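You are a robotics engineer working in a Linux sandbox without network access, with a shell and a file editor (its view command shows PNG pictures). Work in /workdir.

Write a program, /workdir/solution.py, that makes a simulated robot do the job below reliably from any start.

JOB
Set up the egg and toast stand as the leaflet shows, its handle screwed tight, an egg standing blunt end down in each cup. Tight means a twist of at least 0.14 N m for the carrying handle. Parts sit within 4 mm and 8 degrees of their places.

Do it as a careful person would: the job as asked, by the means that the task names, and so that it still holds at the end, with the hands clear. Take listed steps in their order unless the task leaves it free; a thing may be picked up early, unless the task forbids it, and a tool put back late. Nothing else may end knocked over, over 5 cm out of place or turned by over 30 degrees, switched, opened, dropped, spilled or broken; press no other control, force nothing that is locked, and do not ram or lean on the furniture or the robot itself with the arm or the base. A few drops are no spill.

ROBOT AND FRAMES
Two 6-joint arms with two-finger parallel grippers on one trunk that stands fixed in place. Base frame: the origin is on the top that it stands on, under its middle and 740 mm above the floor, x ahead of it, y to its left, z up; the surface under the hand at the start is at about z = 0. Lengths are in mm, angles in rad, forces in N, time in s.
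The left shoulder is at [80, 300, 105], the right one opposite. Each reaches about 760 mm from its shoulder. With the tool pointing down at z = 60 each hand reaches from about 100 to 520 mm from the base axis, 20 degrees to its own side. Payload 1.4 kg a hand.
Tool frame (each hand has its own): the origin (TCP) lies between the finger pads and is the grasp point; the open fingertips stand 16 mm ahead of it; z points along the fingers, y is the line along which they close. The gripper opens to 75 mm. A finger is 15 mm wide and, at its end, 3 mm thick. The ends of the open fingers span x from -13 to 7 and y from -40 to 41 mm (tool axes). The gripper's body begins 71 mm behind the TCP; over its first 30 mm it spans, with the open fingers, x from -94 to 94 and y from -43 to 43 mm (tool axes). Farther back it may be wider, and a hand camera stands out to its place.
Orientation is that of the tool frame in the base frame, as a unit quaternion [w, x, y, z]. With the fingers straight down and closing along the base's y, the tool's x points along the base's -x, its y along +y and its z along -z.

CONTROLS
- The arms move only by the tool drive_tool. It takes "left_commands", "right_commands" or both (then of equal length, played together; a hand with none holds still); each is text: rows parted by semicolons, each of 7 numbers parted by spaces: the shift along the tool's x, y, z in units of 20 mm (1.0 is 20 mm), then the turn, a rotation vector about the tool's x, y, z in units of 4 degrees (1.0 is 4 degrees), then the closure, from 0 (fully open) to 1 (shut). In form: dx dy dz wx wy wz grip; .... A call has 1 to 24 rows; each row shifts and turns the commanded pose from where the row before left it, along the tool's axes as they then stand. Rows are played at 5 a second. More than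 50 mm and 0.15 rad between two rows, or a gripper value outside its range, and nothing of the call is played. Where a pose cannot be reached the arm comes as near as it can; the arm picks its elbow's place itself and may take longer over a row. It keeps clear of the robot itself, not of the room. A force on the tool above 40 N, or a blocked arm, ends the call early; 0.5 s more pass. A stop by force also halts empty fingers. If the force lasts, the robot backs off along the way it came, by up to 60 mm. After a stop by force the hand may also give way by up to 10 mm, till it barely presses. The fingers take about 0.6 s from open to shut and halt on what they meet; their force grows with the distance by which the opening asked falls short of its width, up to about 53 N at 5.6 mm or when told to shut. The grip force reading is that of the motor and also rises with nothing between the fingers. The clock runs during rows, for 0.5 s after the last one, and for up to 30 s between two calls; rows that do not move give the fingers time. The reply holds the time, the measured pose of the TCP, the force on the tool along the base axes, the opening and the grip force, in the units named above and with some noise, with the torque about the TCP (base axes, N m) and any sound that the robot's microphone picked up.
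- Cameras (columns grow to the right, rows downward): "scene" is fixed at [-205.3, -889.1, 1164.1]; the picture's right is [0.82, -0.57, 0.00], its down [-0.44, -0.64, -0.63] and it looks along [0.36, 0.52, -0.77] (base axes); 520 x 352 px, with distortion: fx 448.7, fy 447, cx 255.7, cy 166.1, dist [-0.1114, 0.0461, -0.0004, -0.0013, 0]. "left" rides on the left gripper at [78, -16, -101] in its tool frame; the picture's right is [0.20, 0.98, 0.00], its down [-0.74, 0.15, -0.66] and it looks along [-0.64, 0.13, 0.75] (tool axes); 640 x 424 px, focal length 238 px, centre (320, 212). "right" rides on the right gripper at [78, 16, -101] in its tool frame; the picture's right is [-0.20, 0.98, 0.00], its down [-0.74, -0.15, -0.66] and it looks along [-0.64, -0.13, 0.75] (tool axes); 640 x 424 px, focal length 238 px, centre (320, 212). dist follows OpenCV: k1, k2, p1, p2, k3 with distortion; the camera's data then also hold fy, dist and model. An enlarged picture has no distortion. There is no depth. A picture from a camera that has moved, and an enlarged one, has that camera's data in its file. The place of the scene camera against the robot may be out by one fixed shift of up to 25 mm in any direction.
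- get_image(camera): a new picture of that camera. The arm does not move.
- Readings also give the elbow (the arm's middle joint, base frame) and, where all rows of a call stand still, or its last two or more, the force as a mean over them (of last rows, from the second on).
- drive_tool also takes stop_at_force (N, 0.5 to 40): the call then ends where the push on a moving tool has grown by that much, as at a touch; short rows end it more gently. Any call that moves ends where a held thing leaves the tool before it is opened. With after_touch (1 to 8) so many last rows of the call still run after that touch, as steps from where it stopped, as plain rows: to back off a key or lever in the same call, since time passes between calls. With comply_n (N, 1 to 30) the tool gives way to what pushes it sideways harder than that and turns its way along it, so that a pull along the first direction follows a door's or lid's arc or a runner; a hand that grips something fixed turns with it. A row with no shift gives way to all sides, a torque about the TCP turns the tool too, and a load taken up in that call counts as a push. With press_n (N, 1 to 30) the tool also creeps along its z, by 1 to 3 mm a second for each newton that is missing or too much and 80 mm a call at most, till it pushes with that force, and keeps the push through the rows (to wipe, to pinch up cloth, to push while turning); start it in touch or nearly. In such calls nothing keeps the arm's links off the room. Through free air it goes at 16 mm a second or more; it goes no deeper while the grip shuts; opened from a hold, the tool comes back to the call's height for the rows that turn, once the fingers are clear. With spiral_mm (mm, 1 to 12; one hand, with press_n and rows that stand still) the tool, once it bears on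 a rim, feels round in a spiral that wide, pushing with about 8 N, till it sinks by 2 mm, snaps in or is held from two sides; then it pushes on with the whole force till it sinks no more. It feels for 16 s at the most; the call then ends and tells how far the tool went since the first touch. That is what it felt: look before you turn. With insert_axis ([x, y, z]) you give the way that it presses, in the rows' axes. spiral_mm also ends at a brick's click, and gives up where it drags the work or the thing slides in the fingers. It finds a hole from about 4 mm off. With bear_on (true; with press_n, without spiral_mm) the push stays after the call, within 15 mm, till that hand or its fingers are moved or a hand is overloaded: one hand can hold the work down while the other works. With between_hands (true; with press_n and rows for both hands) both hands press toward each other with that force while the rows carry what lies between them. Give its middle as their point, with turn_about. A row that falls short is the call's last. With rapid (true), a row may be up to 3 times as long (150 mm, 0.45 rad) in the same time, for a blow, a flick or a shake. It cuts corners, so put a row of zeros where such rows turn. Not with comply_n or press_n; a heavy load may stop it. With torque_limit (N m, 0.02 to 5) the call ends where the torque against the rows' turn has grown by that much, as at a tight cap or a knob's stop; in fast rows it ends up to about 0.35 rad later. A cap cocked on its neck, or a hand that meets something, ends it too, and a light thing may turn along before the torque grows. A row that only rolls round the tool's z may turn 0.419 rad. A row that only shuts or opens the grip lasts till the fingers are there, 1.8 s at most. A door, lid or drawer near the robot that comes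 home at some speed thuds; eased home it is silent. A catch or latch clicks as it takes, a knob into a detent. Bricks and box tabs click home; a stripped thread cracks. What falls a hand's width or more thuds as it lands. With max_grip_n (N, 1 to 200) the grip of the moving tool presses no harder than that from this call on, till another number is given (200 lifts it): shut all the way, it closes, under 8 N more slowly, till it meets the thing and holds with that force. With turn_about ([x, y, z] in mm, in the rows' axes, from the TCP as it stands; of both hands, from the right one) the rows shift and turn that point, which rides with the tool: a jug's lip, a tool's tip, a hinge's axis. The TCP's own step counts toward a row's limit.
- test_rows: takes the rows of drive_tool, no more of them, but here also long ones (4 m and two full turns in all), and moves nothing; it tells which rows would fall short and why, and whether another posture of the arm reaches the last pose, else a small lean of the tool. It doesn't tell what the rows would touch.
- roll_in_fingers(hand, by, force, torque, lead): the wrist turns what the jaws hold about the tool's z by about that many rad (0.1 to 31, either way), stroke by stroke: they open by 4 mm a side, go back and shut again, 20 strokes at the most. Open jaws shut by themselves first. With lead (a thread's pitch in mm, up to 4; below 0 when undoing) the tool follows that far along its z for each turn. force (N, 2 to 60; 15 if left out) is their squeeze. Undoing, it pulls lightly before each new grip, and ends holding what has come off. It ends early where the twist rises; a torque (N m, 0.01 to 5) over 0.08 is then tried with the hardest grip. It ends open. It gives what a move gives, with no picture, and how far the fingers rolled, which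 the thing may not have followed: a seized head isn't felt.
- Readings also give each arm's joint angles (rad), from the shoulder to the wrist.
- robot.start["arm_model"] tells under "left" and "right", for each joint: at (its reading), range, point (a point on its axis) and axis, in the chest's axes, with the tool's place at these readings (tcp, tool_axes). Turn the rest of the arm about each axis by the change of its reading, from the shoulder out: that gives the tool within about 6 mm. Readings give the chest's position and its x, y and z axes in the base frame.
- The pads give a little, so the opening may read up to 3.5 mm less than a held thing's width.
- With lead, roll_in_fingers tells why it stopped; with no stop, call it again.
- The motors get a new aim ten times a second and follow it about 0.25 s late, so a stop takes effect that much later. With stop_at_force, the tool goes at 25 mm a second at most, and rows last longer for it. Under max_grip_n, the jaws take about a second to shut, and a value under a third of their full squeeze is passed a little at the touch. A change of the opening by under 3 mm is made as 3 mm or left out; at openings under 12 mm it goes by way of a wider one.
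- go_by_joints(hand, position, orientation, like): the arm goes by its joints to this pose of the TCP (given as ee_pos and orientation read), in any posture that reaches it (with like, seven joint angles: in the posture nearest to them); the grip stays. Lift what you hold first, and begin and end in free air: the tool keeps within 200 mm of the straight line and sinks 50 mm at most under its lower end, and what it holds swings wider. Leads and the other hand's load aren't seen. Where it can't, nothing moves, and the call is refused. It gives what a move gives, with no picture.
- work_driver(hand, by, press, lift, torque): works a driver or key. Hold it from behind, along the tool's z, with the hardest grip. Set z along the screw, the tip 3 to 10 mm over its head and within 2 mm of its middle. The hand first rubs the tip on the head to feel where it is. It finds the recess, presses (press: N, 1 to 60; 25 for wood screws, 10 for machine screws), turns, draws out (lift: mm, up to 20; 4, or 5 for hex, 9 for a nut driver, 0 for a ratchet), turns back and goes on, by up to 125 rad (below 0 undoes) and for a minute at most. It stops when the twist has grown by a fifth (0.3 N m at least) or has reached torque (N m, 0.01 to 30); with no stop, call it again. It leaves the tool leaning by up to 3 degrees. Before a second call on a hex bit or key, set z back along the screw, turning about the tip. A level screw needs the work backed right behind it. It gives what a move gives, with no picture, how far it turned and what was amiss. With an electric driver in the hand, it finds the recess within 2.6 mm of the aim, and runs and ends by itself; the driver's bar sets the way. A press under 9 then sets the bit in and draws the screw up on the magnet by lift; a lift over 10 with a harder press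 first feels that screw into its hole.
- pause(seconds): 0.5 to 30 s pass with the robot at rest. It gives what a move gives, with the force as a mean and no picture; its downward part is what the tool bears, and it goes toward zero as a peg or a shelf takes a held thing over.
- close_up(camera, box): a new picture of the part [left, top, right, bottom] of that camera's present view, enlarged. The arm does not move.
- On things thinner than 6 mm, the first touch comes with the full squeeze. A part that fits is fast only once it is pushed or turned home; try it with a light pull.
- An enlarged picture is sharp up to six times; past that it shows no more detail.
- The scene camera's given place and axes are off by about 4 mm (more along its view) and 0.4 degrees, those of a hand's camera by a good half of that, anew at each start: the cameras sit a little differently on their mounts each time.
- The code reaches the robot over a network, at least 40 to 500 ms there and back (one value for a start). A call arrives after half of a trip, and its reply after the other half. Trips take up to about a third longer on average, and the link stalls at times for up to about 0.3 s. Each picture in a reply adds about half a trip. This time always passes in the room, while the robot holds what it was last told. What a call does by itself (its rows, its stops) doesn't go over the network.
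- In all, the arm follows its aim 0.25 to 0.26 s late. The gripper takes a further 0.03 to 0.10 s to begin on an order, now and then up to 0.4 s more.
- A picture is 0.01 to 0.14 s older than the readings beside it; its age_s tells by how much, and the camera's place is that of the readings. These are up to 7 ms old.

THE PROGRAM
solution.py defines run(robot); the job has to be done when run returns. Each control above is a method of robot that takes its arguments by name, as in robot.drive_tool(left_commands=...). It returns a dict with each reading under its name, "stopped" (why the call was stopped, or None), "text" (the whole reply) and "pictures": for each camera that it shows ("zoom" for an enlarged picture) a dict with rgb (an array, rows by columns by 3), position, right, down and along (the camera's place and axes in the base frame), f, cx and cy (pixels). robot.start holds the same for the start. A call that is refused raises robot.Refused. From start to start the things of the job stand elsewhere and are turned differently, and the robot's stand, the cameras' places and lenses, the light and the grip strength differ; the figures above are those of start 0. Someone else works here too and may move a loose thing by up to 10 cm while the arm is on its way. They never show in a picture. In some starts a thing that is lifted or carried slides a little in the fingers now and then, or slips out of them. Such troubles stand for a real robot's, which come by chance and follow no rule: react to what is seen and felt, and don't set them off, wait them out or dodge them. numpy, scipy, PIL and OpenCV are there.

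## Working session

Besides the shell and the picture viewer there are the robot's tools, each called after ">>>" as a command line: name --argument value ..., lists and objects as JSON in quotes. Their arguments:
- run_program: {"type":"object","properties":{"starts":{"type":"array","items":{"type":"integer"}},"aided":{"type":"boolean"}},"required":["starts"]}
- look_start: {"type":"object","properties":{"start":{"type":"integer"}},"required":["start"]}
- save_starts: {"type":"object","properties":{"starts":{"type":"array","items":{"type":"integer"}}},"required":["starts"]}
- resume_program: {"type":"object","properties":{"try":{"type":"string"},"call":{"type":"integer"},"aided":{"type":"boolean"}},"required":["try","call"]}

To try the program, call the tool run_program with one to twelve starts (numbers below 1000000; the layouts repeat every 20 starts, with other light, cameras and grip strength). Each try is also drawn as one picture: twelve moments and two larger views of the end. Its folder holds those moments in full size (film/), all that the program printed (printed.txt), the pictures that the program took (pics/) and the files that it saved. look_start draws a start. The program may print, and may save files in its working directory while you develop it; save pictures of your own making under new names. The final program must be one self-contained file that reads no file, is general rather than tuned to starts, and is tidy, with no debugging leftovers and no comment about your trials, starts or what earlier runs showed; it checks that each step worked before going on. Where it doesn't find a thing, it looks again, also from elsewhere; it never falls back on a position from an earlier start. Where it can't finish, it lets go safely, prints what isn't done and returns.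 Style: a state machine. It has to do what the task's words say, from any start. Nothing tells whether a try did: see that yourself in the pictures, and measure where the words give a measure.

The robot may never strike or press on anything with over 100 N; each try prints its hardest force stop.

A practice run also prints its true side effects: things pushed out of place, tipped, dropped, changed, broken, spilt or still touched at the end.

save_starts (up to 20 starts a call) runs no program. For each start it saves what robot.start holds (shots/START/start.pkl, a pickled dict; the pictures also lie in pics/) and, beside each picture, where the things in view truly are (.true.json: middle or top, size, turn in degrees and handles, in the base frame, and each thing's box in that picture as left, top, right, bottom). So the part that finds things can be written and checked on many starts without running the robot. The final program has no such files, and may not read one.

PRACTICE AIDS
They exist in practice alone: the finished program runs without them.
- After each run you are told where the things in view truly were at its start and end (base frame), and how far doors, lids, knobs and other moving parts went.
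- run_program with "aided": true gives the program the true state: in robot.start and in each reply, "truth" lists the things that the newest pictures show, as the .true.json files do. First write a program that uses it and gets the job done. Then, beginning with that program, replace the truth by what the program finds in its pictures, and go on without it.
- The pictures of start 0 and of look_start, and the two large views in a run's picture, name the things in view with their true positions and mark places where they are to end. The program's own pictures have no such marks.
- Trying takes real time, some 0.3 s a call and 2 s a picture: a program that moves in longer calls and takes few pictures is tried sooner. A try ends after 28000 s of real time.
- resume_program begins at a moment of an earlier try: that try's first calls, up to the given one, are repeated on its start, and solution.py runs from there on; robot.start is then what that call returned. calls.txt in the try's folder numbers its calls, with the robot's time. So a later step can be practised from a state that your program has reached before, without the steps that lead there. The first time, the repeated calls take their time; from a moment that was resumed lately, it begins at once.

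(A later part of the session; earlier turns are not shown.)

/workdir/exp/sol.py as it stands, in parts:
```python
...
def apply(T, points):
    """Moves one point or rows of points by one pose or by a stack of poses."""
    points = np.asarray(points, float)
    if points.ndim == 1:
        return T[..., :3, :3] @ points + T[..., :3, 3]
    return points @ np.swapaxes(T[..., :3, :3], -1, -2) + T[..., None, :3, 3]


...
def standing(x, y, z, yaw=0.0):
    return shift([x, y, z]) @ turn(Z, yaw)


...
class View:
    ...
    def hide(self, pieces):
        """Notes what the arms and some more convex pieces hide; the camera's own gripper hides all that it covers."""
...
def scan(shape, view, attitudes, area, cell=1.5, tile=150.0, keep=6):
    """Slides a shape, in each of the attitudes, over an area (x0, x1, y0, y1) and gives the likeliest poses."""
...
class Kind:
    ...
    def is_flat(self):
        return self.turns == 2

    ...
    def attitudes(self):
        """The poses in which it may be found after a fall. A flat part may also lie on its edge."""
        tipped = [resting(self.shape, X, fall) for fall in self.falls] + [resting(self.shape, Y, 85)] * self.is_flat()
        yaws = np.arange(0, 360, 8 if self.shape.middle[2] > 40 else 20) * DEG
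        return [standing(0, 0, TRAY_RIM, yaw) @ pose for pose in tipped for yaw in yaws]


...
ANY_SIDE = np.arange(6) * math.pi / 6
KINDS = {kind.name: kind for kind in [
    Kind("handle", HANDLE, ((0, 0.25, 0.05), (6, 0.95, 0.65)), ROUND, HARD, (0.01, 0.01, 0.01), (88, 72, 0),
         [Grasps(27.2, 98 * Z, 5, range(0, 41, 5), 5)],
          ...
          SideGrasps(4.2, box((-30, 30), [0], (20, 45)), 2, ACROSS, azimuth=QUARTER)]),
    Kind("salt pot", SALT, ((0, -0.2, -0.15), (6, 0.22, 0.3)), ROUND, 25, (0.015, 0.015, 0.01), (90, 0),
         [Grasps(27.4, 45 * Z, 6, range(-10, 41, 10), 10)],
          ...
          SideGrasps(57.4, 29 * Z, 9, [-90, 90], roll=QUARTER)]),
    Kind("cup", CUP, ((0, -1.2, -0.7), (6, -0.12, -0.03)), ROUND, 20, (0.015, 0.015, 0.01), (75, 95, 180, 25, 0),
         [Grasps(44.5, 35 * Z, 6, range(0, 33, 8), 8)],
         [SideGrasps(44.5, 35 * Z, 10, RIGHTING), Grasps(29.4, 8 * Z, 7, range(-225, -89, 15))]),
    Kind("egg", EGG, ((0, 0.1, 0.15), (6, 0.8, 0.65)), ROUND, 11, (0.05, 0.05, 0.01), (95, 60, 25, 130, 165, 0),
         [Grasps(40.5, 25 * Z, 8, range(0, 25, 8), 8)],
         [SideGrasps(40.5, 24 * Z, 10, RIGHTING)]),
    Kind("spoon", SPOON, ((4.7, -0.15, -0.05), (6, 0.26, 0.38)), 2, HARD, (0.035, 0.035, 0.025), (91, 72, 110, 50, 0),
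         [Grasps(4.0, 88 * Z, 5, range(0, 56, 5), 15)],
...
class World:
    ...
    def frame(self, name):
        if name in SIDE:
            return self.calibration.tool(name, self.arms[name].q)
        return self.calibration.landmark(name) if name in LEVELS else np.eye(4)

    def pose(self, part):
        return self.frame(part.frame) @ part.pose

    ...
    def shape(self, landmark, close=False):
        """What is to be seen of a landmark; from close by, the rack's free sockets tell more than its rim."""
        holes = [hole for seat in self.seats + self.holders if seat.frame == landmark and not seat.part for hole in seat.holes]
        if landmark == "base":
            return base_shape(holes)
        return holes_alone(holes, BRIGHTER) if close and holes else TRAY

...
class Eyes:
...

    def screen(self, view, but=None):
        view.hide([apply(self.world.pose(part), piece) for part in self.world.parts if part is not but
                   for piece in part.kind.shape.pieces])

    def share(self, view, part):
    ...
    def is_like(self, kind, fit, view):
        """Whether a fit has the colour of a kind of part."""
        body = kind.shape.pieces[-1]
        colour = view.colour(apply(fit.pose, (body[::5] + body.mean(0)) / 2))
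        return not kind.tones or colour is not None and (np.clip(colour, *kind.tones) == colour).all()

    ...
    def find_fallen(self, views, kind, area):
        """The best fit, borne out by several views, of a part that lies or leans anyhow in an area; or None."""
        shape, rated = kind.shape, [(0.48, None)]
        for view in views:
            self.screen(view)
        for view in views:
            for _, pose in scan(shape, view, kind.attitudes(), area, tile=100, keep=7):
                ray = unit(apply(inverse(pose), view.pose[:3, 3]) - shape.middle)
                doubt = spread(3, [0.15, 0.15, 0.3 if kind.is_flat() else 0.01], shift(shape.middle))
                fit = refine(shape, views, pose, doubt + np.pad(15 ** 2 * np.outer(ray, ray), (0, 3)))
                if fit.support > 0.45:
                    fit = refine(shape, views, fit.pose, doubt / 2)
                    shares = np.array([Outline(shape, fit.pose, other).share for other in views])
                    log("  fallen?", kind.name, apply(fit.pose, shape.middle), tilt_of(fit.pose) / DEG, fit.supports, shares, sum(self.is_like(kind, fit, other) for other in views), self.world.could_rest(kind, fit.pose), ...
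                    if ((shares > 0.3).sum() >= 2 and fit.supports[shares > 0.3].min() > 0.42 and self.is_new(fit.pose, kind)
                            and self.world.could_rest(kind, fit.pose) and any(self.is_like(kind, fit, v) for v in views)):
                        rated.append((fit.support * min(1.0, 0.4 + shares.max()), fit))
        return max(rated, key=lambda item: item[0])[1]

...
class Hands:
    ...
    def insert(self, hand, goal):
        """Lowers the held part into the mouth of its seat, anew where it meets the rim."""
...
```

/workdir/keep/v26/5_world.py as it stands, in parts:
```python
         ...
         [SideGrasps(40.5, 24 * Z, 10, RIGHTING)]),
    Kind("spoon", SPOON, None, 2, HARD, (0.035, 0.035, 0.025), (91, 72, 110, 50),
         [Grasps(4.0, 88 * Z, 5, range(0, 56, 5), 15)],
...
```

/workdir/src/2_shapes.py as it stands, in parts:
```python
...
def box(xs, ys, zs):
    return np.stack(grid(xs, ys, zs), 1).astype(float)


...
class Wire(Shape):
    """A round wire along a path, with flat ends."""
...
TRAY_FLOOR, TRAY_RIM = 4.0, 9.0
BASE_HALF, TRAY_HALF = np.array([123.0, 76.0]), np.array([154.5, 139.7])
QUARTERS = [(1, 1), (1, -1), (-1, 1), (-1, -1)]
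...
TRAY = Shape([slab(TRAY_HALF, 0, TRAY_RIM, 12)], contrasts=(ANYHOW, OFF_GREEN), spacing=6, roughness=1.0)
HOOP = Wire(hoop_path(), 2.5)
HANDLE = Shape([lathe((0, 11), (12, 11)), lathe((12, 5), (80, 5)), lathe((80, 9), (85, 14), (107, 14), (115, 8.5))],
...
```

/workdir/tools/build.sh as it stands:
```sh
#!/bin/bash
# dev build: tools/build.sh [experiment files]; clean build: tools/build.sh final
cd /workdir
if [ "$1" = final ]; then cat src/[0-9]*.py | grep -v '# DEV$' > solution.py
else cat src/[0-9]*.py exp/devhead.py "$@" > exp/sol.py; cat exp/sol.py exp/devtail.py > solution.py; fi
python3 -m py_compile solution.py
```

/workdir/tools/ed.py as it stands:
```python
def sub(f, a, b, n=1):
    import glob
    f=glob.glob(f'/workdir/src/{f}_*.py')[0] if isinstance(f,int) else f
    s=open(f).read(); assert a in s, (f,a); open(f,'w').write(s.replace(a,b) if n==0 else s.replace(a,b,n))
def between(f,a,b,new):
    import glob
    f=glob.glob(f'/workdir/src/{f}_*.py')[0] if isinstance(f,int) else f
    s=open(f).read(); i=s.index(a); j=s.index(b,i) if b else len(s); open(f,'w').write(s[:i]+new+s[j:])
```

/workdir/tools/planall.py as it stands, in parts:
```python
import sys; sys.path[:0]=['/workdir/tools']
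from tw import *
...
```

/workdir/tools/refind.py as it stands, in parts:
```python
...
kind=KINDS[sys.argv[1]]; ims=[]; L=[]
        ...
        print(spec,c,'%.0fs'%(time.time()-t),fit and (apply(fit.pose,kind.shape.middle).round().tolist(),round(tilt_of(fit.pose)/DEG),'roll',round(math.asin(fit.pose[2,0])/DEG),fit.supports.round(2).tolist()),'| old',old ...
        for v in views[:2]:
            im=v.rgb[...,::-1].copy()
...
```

View /workdir/v/a.png

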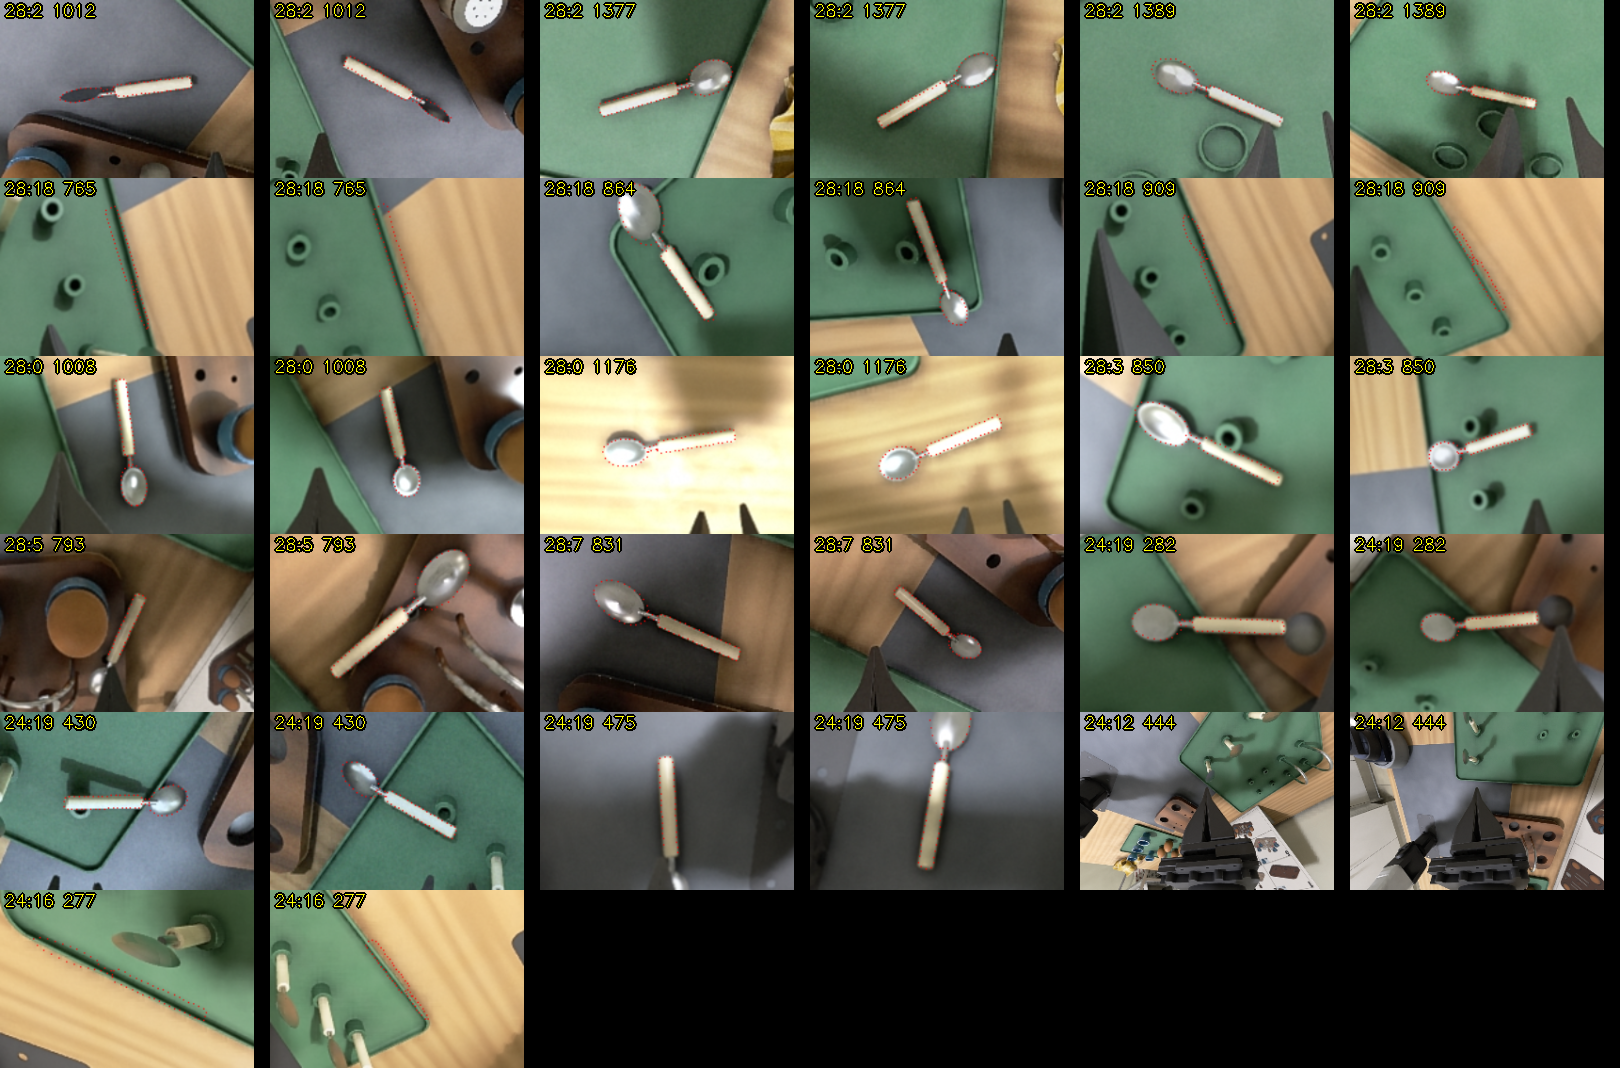

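```bash
cd /workdir && cat > /tmp/e.py <<'E'
import sys; sys.path.insert(0,'/workdir/tools')
from ed import *
sub(7,'''    def screen(self, view, but=None):
        view.hide([apply(self.world.pose(part), piece) for part in self.world.parts if part is not but
                   for piece in part.kind.shape.pieces])
''','''    def screen(self, view, but=None, more=()):
        view.hide([apply(self.world.pose(part), piece) for part in self.world.parts if part is not but
                   for piece in part.kind.shape.pieces] + list(more))
''')
sub(7,'''        shape, rated = kind.shape, [(0.48, None)]
        for view in views:
            self.screen(view)
''','''        shape, rated = kind.shape, [(0.48, None)]
        lookalikes = [apply(self.world.frame(name), rim) for name in ("rack", "tray") for rim in RIMS if kind.is_flat()]
        for view in views:
            self.screen(view, more=lookalikes)
''')
sub(2,'''HOOP = Wire(''','''RIMS = [box(*np.transpose([a, b] * (TRAY_HALF - 2)), (TRAY_FLOOR, TRAY_RIM)) for a, b in product(QUARTERS[::3], QUARTERS[1:3])]
HOOP = Wire(''')
E
python3 /tmp/e.py; tools/build.sh; cd tools; sed -i 's/^        for v in views\[:2\]:/        if os.environ.get("V"): print("\\n".join(l[:130] for l in DEV["lines"][n:]))\n        for v in views[:2]:/' refind.py; V=1 OMP_NUM_THREADS=1 python3 refind.py spoon 28:18  24:16 2>&1 | cut -c1-220 | tail -50
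```

```text
0 0s   fallen? spoon [357.2 -115.8 10.5] 91.75 [0.87 0.45 0.50] [0.24 1.00 0.39] 0 True #13
0 0s   fallen? spoon [329.8 -104.5 6.3] 86.18 [0.37 0.50 0.55] [0.40 1.00 0.54] 0 True #14
0 0s   fallen? spoon [357.5 -114.1 5.6] 88.75 [0.47 0.43 0.58] [0.49 1.00 0.40] 0 False #15
0 0s   fallen? spoon [328.6 -102.7 4.1] 90.07 [0.65 0.49 0.54] [0.48 1.00 0.52] 0 True #16
0 0s   fallen? spoon [264.1 -16.2 2.6] 89.46 [0.41 0.45 0.94] [1.00 0.82 0.27] 0 True #17
28:18 864 18s ([212.0, 11.0, 13.0], 90, 'roll', 5, [0.84, 0.85, 0.0]) | old 872 1353s FALLEN spoon [211.5 11.2 9.7] 88.47 -179.60 [0.87 0.83 0.00] #668
0 0s   fallen? spoon [211.6 10.7 13.0] 90.17 [0.83 0.85 0.00] [1.00 0.96 0.00] 2 True #24
0 0s   fallen? spoon [211.6 10.7 13.0] 90.15 [0.84 0.85 0.00] [1.00 0.96 0.00] 2 True #25
0 0s   fallen? spoon [233.0 -23.0 6.8] 90.10 [0.54 0.59 0.86] [1.00 1.00 0.46] 0 True #26
0 0s   fallen? spoon [256.0 -25.2 5.3] 92.77 [0.50 0.56 0.81] [1.00 0.95 0.43] 0 True #27
0 0s   fallen? spoon [231.4 -23.1 6.9] 90.18 [0.50 0.53 0.83] [1.00 1.00 0.52] 0 True #28
0 0s   fallen? spoon [210.6 10.6 14.1] 87.24 [0.71 0.77 0.00] [0.98 0.96 0.00] 2 True #29
0 0s   fallen? spoon [254.3 -22.5 2.6] 85.94 [0.81 0.74 0.62] [0.75 0.95 0.52] 0 True #30
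0 0s   fallen? spoon [211.6 10.7 13.0] 90.09 [0.83 0.85 0.00] [1.00 0.96 0.00] 2 True #31
0 0s   fallen? spoon [210.9 10.7 13.7] 88.57 [0.63 0.73 0.00] [0.98 0.97 0.00] 2 True #32
0 0s   fallen? spoon [211.6 10.7 13.0] 90.11 [0.83 0.85 0.00] [1.00 0.96 0.00] 2 True #33
0 0s   fallen? spoon [226.5 -22.3 7.0] 89.93 [0.54 0.61 0.83] [1.00 1.00 0.47] 0 True #34
0 0s   fallen? spoon [237.2 -20.5 2.6] 86.82 [0.57 0.61 0.81] [0.76 1.00 0.55] 0 True #35
0 0s   fallen? spoon [181.1 74.9 16.0] 80.26 [0.90 0.54 0.00] [0.08 0.57 0.00] 0 True #36
0 0s   fallen? spoon [91.4 77.7 42.0] 78.96 [0.00 0.52 0.62] [0.00 0.87 0.93] 2 False #37
0 0s   fallen? spoon [192.0 -161.6 7.6] 81.17 [0.59 0.61 0.57] [1.00 0.38 1.00] 0 False #38
0 0s   fallen? spoon [232.8 -20.1 3.0] 85.99 [0.76 0.60 0.70] [0.79 1.00 0.52] 0 True #39
28:18 909 17s None | old 915 1447s FALLEN spoon [370.1 -112.1 6.6] 89.43 -10.11 [0.59 0.50 0.59] #721
0 0s   fallen? spoon [351.2 -34.0 8.6] 90.75 [0.50 0.51 0.93] [1.00 0.76 0.12] 0 True #46
0 0s   fallen? spoon [234.7 -19.5 2.2] 88.14 [0.37 0.60 0.92] [1.00 0.74 0.40] 0 True #47
0 0s   fallen? spoon [295.1 -27.6 3.4] 89.15 [0.53 0.56 0.95] [1.00 0.83 0.16] 0 True #48
0 0s   fallen? spoon [268.6 -23.9 2.4] 83.73 [0.56 0.57 0.48] [1.00 0.74 0.40] 0 True #49
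0 0s   fallen? spoon [330.1 -31.6 1.4] 85.88 [0.57 0.53 0.24] [1.00 0.82 0.13] 0 True #50
0 0s   fallen? spoon [346.3 -33.4 2.1] 88.76 [0.54 0.60 0.88] [1.00 0.76 0.12] 0 True #51
0 0s   fallen? spoon [296.2 -96.2 7.8] 87.08 [0.42 0.46 0.54] [0.96 1.00 0.42] 0 True #52
0 0s   fallen? spoon [288.1 -97.9 10.8] 79.08 [0.28 0.46 0.53] [0.96 1.00 0.44] 0 True #53
0 0s   fallen? spoon [349.0 -108.9 22.3] 86.74 [0.44 0.68 0.58] [1.00 1.00 0.47] 1 False #54
0 0s   fallen? spoon [331.8 -107.4 22.9] 92.40 [0.72 0.54 0.34] [1.00 1.00 0.52] 0 False #55
0 0s   fallen? spoon [244.6 -21.9 5.8] 88.47 [0.52 0.57 0.68] [1.00 0.79 0.48] 0 True #56
0 0s   fallen? spoon [229.3 -18.8 3.5] 85.66 [0.52 0.56 0.66] [1.00 0.76 0.40] 0 True #57
24:16 277 18s ([173.0, 32.0, -3.0], 77, 'roll', -70, [0.49, 0.69, 0.0]) | old 
0 0s   fallen? spoon [181.4 168.0 3.7] 88.25 [0.63 0.67 0.61] [0.65 0.78 0.81] 0 True #65
0 0s   fallen? spoon [179.9 127.5 3.9] 88.11 [0.71 0.73 0.59] [0.94 0.81 0.76] 0 True #66
0 0s   fallen? spoon [253.9 -33.7 1.8] 91.73 [0.41 0.59 0.83] [0.99 0.74 0.11] 0 True #67
0 0s   fallen? spoon [300.6 -35.3 5.4] 82.60 [0.56 0.41 0.44] [0.99 0.80 0.42] 0 True #68
0 0s   fallen? spoon [178.5 93.1 3.4] 89.46 [0.65 0.73 0.55] [1.00 0.81 0.50] 0 True #69
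0 0s   fallen? spoon [276.8 -34.6 3.1] 89.99 [0.44 0.55 0.72] [1.00 0.72 0.23] 0 True #70
0 0s   fallen? spoon [274.2 -36.2 0.2] 72.55 [0.55 0.16 0.66] [0.90 0.63 0.23] 0 True #71
0 0s   fallen? spoon [278.7 -83.1 14.3] 92.55 [0.55 0.35 0.63] [1.00 1.00 0.57] 0 True #72
0 0s   fallen? spoon [324.8 -84.0 15.0] 92.19 [0.74 0.35 0.48] [0.98 1.00 0.66] 0 False #73
0 0s   fallen? spoon [173.0 32.5 -2.9] 76.62 [0.49 0.69 0.00] [0.83 0.65 0.06] 1 True #74
0 0s   fallen? spoon [255.4 -84.5 16.2] 96.93 [0.75 0.51 0.45] [1.00 0.99 0.39] 0 False #75
0 0s   fallen? spoon [257.2 -80.0 10.1] 89.15 [0.43 0.74 0.73] [1.00 1.00 0.38] 0 True #76
0 0s   fallen? spoon [237.8 -33.3 1.4] 91.30 [0.46 0.61 0.11] [0.98 0.76 0.03] 0 True #77
0 0s   fallen? spoon [175.7 35.1 1.1] 92.34 [0.57 0.71 0.50] [0.98 0.73 0.09] 0 True #78
```

```bash
cd /workdir && python3 --version && head -22 src/1_geometry.py && cat > /tmp/e.py <<'E'
import sys; sys.path.insert(0,'/workdir/tools')
from ed import *
between(2,'RIMS = [','HOOP = Wire(','''RIMS = [box(*np.transpose(np.linspace(a, b, 9)[i:i + 2] * (TRAY_HALF - 2)), (TRAY_FLOOR, TRAY_RIM + 2))
        for a, b, i in product(QUARTERS[::3], QUARTERS[1:3], range(8))]
''')
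E
python3 /tmp/e.py; tools/build.sh; cd tools; V=1 OMP_NUM_THREADS=1 python3 refind.py spoon 28:18  24:16 2>&1 | grep -v ' 0 [TF]' | cut -c1-220 | tail -30
```

```text
Python 3.13.15
"""Sets up the egg and toast stand in the leaflet's order: handle, hoops, salt pot, cups, eggs, spoons.

Lengths are in mm and angles in rad. Poses are 4x4 matrices in the robot's base frame.
"""
import copy
import math
from contextlib import suppress
from dataclasses import dataclass, field, replace
from itertools import product

import cv2
import numpy as np
from scipy import ndimage
from scipy.spatial import ConvexHull, KDTree
from scipy.spatial.transform import Rotation

# ---------------------------------------------------------------- poses

DEG = math.pi / 180
X, Y, Z = np.eye(3)


28:18 765 16s ([183.0, 113.0, 9.0], 85, 'roll', -69, [0.64, 0.54, 0.36]) | old 771 1160s FALLEN spoon [273.1 31.0 1.5] 95.53 -136.03 [0.60 0.42 0.57] #579
0 0s   fallen? spoon [183.2 112.8 8.7] 85.34 [0.64 0.54 0.36] [0.50 0.74 0.13] 1 True #15
0 0s   fallen? spoon [230.2 -12.0 8.9] 90.05 [0.45 0.49 0.44] [0.71 0.81 0.28] 1 True #20
28:18 864 17s ([212.0, 11.0, 13.0], 90, 'roll', 7, [0.83, 0.86, 0.0]) | old 872 1353s FALLEN spoon [211.5 11.2 9.7] 88.47 -179.60 [0.87 0.83 0.00] #668
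0 0s   fallen? spoon [211.5 10.7 13.0] 89.95 [0.83 0.86 0.00] [0.98 0.96 0.00] 2 True #27
0 0s   fallen? spoon [211.5 10.7 13.1] 89.89 [0.83 0.87 0.00] [0.98 0.96 0.00] 2 True #28
0 0s   fallen? spoon [210.6 10.6 14.3] 87.14 [0.70 0.77 0.00] [0.98 0.96 0.00] 2 True #33
0 0s   fallen? spoon [211.6 10.7 13.0] 90.03 [0.83 0.85 0.00] [0.98 0.96 0.00] 2 True #34
0 0s   fallen? spoon [211.1 10.7 13.6] 88.82 [0.70 0.77 0.00] [0.98 0.96 0.00] 2 True #36
0 0s   fallen? spoon [211.6 10.7 13.0] 90.01 [0.83 0.85 0.00] [0.98 0.96 0.00] 2 True #37
0 0s   fallen? spoon [91.6 78.3 41.8] 78.79 [0.00 0.47 0.57] [0.00 0.87 0.93] 2 False #39
28:18 909 17s None | old 915 1447s FALLEN spoon [370.1 -112.1 6.6] 89.43 -10.11 [0.59 0.50 0.59] #721
0 0s   fallen? spoon [349.1 -109.0 22.3] 86.78 [0.44 0.68 0.58] [1.00 1.00 0.47] 1 False #55
24:16 277 16s None | old 
0 0s   fallen? spoon [177.7 129.6 8.0] 89.05 [0.37 0.10 0.80] [0.55 0.75 0.59] 1 True #66
0 0s   fallen? spoon [274.1 -37.5 6.8] 92.70 [0.12 0.55 0.92] [0.38 0.67 0.23] 2 True #67
0 0s   fallen? spoon [281.4 -37.4 6.9] 82.84 [0.45 0.30 0.58] [0.53 0.62 0.29] 2 True #68
0 0s   fallen? spoon [178.4 145.3 7.2] 87.92 [0.33 0.16 0.88] [0.67 0.72 0.49] 1 True #71
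0 0s   fallen? spoon [177.8 129.8 8.0] 89.00 [0.26 0.09 0.75] [0.53 0.74 0.64] 1 True #72
0 0s   fallen? spoon [180.2 177.8 6.8] 91.86 [0.46 0.14 0.68] [0.50 0.74 0.58] 2 True #73
0 0s   fallen? spoon [178.5 148.2 7.5] 88.56 [0.34 0.17 0.83] [0.62 0.76 0.52] 1 True #74
```

```bash
cd /workdir && cat runs/02[2-8]*/log.txt | python3 -c "
import sys,collections,re
C=collections.Counter()
for l in sys.stdin:
    if 'fallen?' in l:
        b=re.findall(r'\[(.*?)\]',l); k=l.split()[3]
        if len(b)<3: continue
        s=list(map(float,b[1].split())); sh=list(map(float,b[2].split()))
        t=l.split(']')[-1].split()
        if sum(a>0.74 and c>0.5 for a,c in zip(s,sh))>=2 and len(t)>2: C[k,t[0]]+=1
print(sorted(C.items()))"; python3 tools/fits.py 28:18 3 560 p240 p241 p242 p244 p245 p246; awk '($1>=765 && $1<=783)' runs/028_start18/log.txt | grep -e 'refit spoon' | cut -c1-140 | head -20
```

```text
[(('cup', '1'), 6), (('cup', '2'), 11), (('cup', '3'), 92), (('egg', '0'), 1), (('egg', '2'), 5), (('egg', '3'), 126), (('handle', '2'), 8), (('hoop', '3'), 15), (('salt', '2'), 10), (('salt', '3'), 43), (('spoon', '3'), 43)]
771 1160s refit spoon base [0.50 -0.57 -1.42] [42.3 62.6 -10.6] [0.00 0.00 0.32] [0, 0, 75] sd [0.81 0.99 1.92] #565
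771 1160s refit spoon base [0.23 -0.25 -1.46] [54.7 59.0 -12.4] [0.00 0.41] [0, 75] sd [0.72 0.99 2.01] #566
771 1160s refit spoon base [-0.0 -0.3 -4.1] [31.9 -39.1 -1.7] [0.00 0.00 0.21] [0, 0, 52] sd [0.60 1.11 2.16] #567
771 1160s refit spoon base [-0.42 -0.10 -2.73] [16.2 -28.9 1.4] [0.00 0.32] [0, 50] sd [0.68 1.10 1.97] #568
771 1160s refit spoon base [-1.30 0.33 -2.54] [17.4 -60.6 3.1] [0.00 0.00 0.40] [0, 0, 72] sd [0.59 1.01 1.84] #569
771 1160s refit spoon base [-0.91 0.25 -2.15] [12.9 -62.5 3.0] [0.00 0.41] [0, 74] sd [0.67 1.01 1.74] #570
771 1160s refit spoon rack [0.0 -0.1 -4.1] [23.4 26.6 6.5] [0.30 0.19 0.00] [64, 52, 0] sd [0.79 0.51 0.41] #571
771 1160s refit spoon rack [0.2 0.1 -4.0] [26.1 23.8 10.3] [0.17 0.30] [52, 64] sd [0.83 0.54 0.42] #572
771 1160s refit spoon rack [0.1 -1.2 -3.9] [7.2 44.3 9.2] [0.25 0.29 0.33] [65, 65, 9] sd [0.45 0.39 0.45] #573
771 1160s refit spoon rack [0.45 -0.96 -2.67] [17.3 26.6 -13.6] [0.19 0.31] [63, 64] sd [0.55 0.42 0.39] #574
773 1177s refit spoon table [1.69 -0.35 -2.45] [-3.0 -19.3 -1.6] [0.46] [131] sd [0.48 1.70 0.61] #582
781 1197s refit spoon base [0.00 0.00 0.00] [0.00 0.00 0.00] [0.00 0.00 0.00] [0, 0, 0] sd [1.2 1.2 3.0] #587
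781 1197s refit spoon base [-1.89 -0.51 -1.12] [12.1 -13.2 1.9] [0.40 0.00 0.31] [60, 0, 49] sd [0.34 0.94 0.33] #588
781 1197s refit spoon base [-1.99 -0.39 -1.02] [12.0 -12.3 1.2] [0.37 0.40] [49, 60] sd [0.34 0.92 0.33] #589
781 1197s refit spoon base [0.46 -0.18 0.39] [17.8 44.7 -1.4] [0.00 0.00 0.33] [0, 0, 18] sd [1.05 1.13 2.44] #590
781 1197s refit spoon base [0.14 -0.10 -0.32] [3.3 4.0 -1.2] [0.00 0.32] [0, 25] sd [1.15 1.15 2.29] #591
781 1197s refit spoon rack [0.29 0.03 -0.93] [-23.4 14.9 -3.3] [0.05 0.18 0.00] [63, 67, 0] sd [0.75 1.01 0.69] #592
781 1197s refit spoon rack [0.9 -0.3 -3.2] [-17.8 -0.6 -2.3] [0.03 0.19] [64, 69] sd [0.53 0.86 0.64] #593
781 1197s refit spoon rack [0.85 0.72 0.79] [26.3 -16.3 -3.8] [0.21 0.08 0.25] [52, 53, 8] sd [0.67 0.93 0.75] #594
781 1197s refit spoon rack [0.89 0.44 0.49] [24.7 -12.2 -0.6] [0.10 0.17] [52, 52] sd [0.70 0.97 0.81] #595
```

View /workdir/v/a.png

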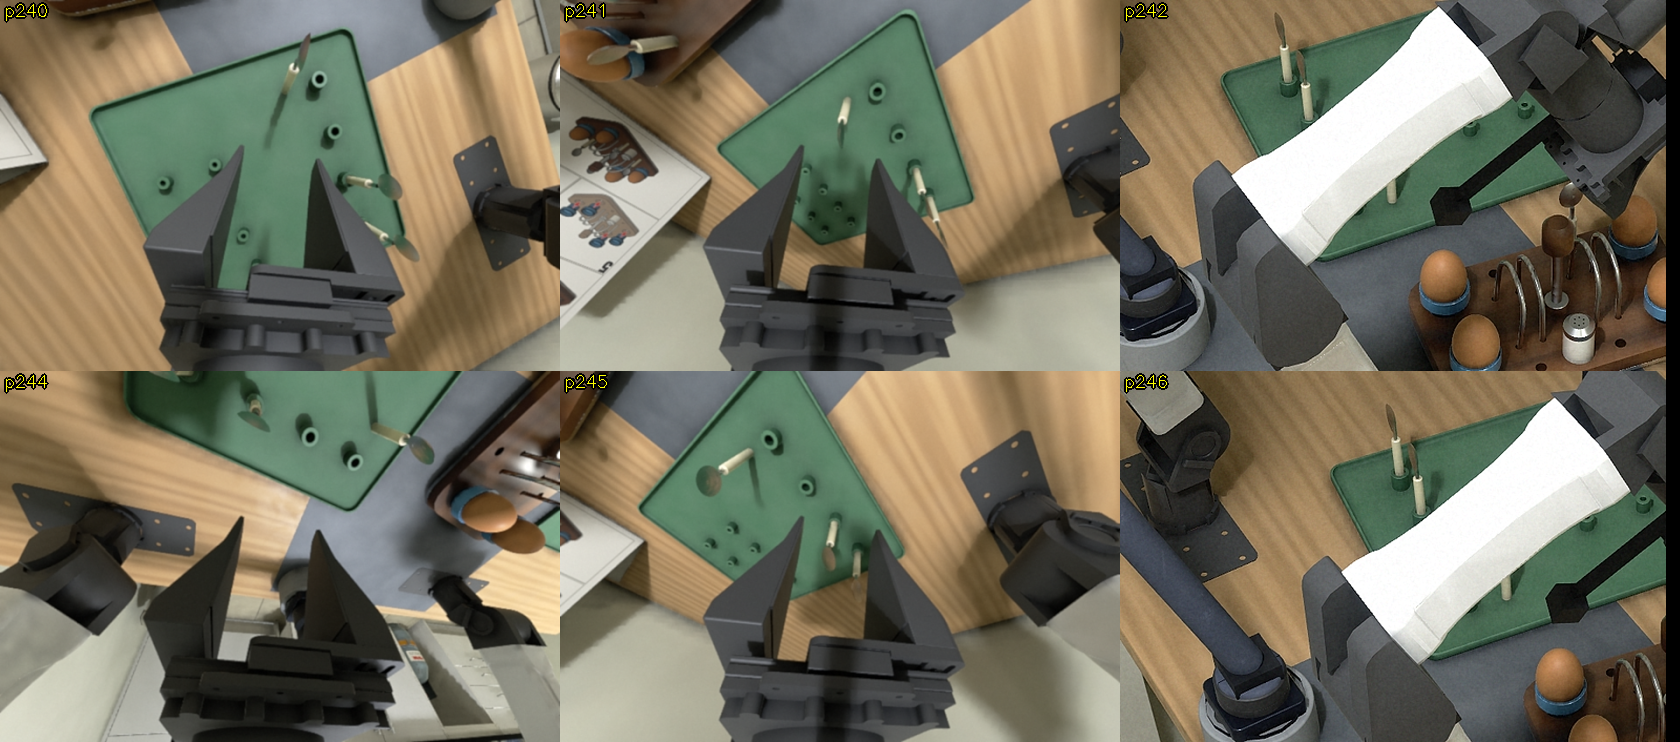

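```bash
cd /workdir && cat > /tmp/e.py <<'E'
import sys; sys.path.insert(0,'/workdir/tools')
from ed import *
sub(5,'(88, 72, 0),','(88, 72),'); sub(5,'(90, 0),','(90,),'); sub(5,'180, 25, 0),','180, 25),'); sub(5,'130, 165, 0),','130, 165),'); sub(5,'110, 50, 0),','110, 50),')
sub(7,'''            for _, pose in scan(shape, view, kind.attitudes(), area, tile=100, keep=7):''',
'''            for _, pose in scan(shape, view, kind.attitudes(), area, tile=100) + scan(shape, view, upright, area, tile=14, keep=2):''')
sub(7,'''        lookalikes = [''','''        upright = [standing(0, 0, TRAY_FLOOR, yaw) for yaw in (ANY_SIDE if kind.is_flat() else [0])]
        lookalikes = [''')
sub(7,'''and any(self.is_like(kind, fit, v) for v in views)):''','''and sum(self.is_like(kind, fit, v) for v in views) > kind.is_flat()):''')
E
python3 /tmp/e.py; tools/build.sh; cd tools; (V=1 OMP_NUM_THREADS=1 python3 refind.py spoon 28:18  24:16 2>&1 | grep -v ' [01] [TF]' | cut -c1-220 | tail -30) ; for k in cup egg "salt pot" handle; do OMP_NUM_THREADS=1 python3 refind.py "$k" 28:0 28:2 28:3 28:5 28:7 28:18 2>&1 | cut -c1-200 > "/tmp/$k.txt" & done; wait; cat /tmp/cup.txt /tmp/egg.txt "/tmp/salt pot.txt" /tmp/handle.txt
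```

```text
28:18 765 23s ([266.0, 28.0, 62.0], 1, 'roll', 0, [0.55, 0.75, 0.0]) | old 771 1160s FALLEN spoon [273.1 31.0 1.5] 95.53 -136.03 [0.60 0.42 0.57] #579
0 0s   fallen? spoon [266.3 27.8 61.8] 1.14 [0.55 0.75 0.00] [1.00 1.00 0.00] 2 True #18
28:18 864 21s ([212.0, 11.0, 13.0], 90, 'roll', 7, [0.83, 0.86, 0.0]) | old 872 1353s FALLEN spoon [211.5 11.2 9.7] 88.47 -179.60 [0.87 0.83 0.00] #668
0 0s   fallen? spoon [211.5 10.7 13.1] 89.91 [0.83 0.86 0.00] [0.98 0.96 0.00] 2 True #29
0 0s   fallen? spoon [211.5 10.7 13.1] 89.94 [0.83 0.85 0.00] [0.98 0.96 0.00] 2 True #30
0 0s   fallen? spoon [210.4 10.5 14.3] 86.65 [0.73 0.75 0.00] [0.98 0.96 0.00] 2 True #34
0 0s   fallen? spoon [211.6 10.7 13.0] 90.05 [0.83 0.84 0.00] [0.98 0.96 0.00] 2 True #35
0 0s   fallen? spoon [211.6 10.7 13.0] 90.00 [0.83 0.85 0.00] [0.98 0.96 0.00] 2 True #36
0 0s   fallen? spoon [210.5 10.4 14.3] 87.01 [0.70 0.77 0.00] [0.98 0.96 0.00] 2 True #38
0 0s   fallen? spoon [89.9 75.5 41.4] 78.92 [0.00 0.44 0.56] [0.00 0.84 0.90] 2 False #43
0 0s   fallen? spoon [238.1 -25.1 6.6] 93.79 [0.43 0.81 0.64] [1.00 1.00 0.77] 2 True #46
28:18 909 25s None | old 915 1447s FALLEN spoon [370.1 -112.1 6.6] 89.43 -10.11 [0.59 0.50 0.59] #721
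24:16 277 24s ([173.0, 48.0, 5.0], 89, 'roll', -84, [0.55, 0.58, 0.44]) | old 
0 0s   fallen? spoon [177.4 110.8 7.7] 89.94 [0.42 0.24 0.57] [0.45 0.71 0.55] 2 True #74
0 0s   fallen? spoon [177.4 134.0 9.3] 91.91 [0.17 0.42 0.68] [0.50 0.68 0.73] 2 True #75
0 0s   fallen? spoon [173.1 48.4 5.4] 88.81 [0.55 0.58 0.44] [0.35 0.55 0.21] 2 True #78
0 0s   fallen? spoon [175.1 97.3 9.9] 91.49 [0.25 0.57 0.70] [0.52 0.65 0.43] 2 True #81
0 0s   fallen? spoon [178.0 119.6 6.4] 91.80 [0.52 0.19 0.60] [0.54 0.77 0.52] 2 True #85
28:0 728 14s None | old 770 1607s FALLEN cup [296.2 -503.0 24.8] 74.22 37.86 [0.96 0.69 0.85] #874
28:2 765 19s ([400.0, -267.0, 21.0], 5, 'roll', -3, [0.81, 0.88, 0.97]) | old 771 1754s FALLEN cup [400.2 -267.3 21.4] 5.02 -88.61 [0.80 0.89 0.97] #1301
28:3 564 12s None | old 600 1166s FALLEN cup [318.2 -534.2 24.5] 74.41 89.04 [0.82 0.71 0.00] #476
28:5 535 11s None | old 676 960s FALLEN egg [427.5 -367.5 25.1] 109.65 -83.24 [1.00 0.82 1.00] #470
28:7 461 11s ([377.0, -371.0, 24.0], 95, 'roll', -1, [0.77, 0.93, 0.88]) | old 467 764s FALLEN cup [377.6 -370.9 24.0] 95.15 83.68 [0.78 0.93 0.88] #337
28:7 490 9s None | old 496 822s FALLEN cup [150.0 -562.2 19.3] 72.53 99.58 [0.57 0.83 0.87] #375
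28:18 467 6s None | old 619 937s FALLEN egg [293.2 -80.9 21.4] 83.46 -1.07 [1.00 0.95 0.81] #445
28:0 891 13s ([293.0, -295.0, 20.0], 99, 'roll', 1, [1.0, 0.96, 1.0]) | old 897 1797s FALLEN egg [293.7 -294.8 19.7] 98.05 -15.54 [1.00 0.96 1.00] #992
28:2 903 12s ([369.0, -289.0, 21.0], 90, 'roll', 0, [0.89, 0.97, 0.93]) | old 909 1971s FALLEN egg [369.3 -288.9 21.1] 86.78 -61.34 [0.82 1.00 0.92] #1418
28:3 701 12s ([280.0, -433.0, 23.0], 69, 'roll', 1, [0.98, 1.0, 0.96]) | old 707 1353s FALLEN egg [279.9 -432.8 23.8] 65.92 -93.75 [0.97 1.00 0.92] #574
28:5 670 10s ([428.0, -367.0, 25.0], 109, 'roll', -1, [1.0, 0.77, 1.0]) | old 676 960s FALLEN egg [427.5 -367.5 25.1] 109.65 -83.24 [1.00 0.82 1.00] #470
28:7 677 6s ([443.0, -283.0, 52.0], 13, 'roll', 5, [1.0, 1.0, 1.0]) | old 683 1077s FALLEN egg [443.0 -282.2 52.1] 15.56 -77.99 [1.00 1.00 0.97] #523
28:18 611 11s ([293.0, -81.0, 22.0], 84, 'roll', -9, [1.0, 0.95, 0.81]) | old 619 937s FALLEN egg [293.2 -80.9 21.4] 83.46 -1.07 [1.00 0.95 0.81] #445
28:18 646 6s ([141.0, -84.0, 21.0], 91, 'roll', 0, [1.0, 1.0, 0.0]) | old 653 997s FALLEN egg [141.2 -84.5 20.4] 91.97 -78.77 [1.00 1.00 0.00] #488
28:0 473 13s ([422.0, -473.0, 19.0], 87, 'roll', 0, [0.6, 0.69, 0.83]) | old 479 1042s FALLEN salt pot [422.3 -472.2 17.5] 88.36 -102.31 [0.61 0.83 0.77] #639
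28:0 502 11s ([117.0, -37.0, 18.0], 90, 'roll', 0, [0.63, 0.73, 0.0]) | old 508 1102s FALLEN salt pot [117.2 -35.3 18.8] 92.11 -108.11 [0.79 0.86 0.00] #682
28:2 655 11s ([288.0, -49.0, -4.0], 88, 'roll', 0, [0.58, 0.6, 0.44]) | old 669 1606s FALLEN salt pot [262.8 -2.9 22.2] 81.17 -69.09 [0.87 0.00 0.78] #1210
28:5 421 12s ([400.0, -437.0, 32.0], 0, 'roll', 0, [0.53, 0.96, 0.93]) | old 427 604s FALLEN salt pot [400.3 -437.2 32.4] 0.20 -52.65 [0.73 0.96 0.94] #235
28:7 366 13s ([338.0, -476.0, 18.0], 89, 'roll', 0, [0.8, 0.8, 0.72]) | old 373 624s FALLEN salt pot [337.6 -476.1 18.4] 89.27 137.17 [0.78 0.83 0.74] #249
28:18 364 5s ([414.0, -512.0, 20.0], 90, 'roll', 0, [0.73, 0.76, 0.63]) | old 371 574s FALLEN salt pot [414.4 -513.1 21.3] 90.87 137.46 [0.73 0.76 0.46] #234
28:3 33 17s ([306.0, -203.0, 25.0], 104, 'roll', 0, [0.63, 0.91, 0.74]) | old 39 88s FALLEN handle [306.8 -202.2 25.1] 104.60 94.68 [0.65 0.89 0.72] #48
28:3 72 19s ([148.0, -164.0, 11.0], 90, 'roll', 0, [0.59, 0.59, 0.74]) | old 79 179s FALLEN handle [147.7 -163.7 12.9] 86.29 101.40 [0.60 0.77 0.72] #100
```

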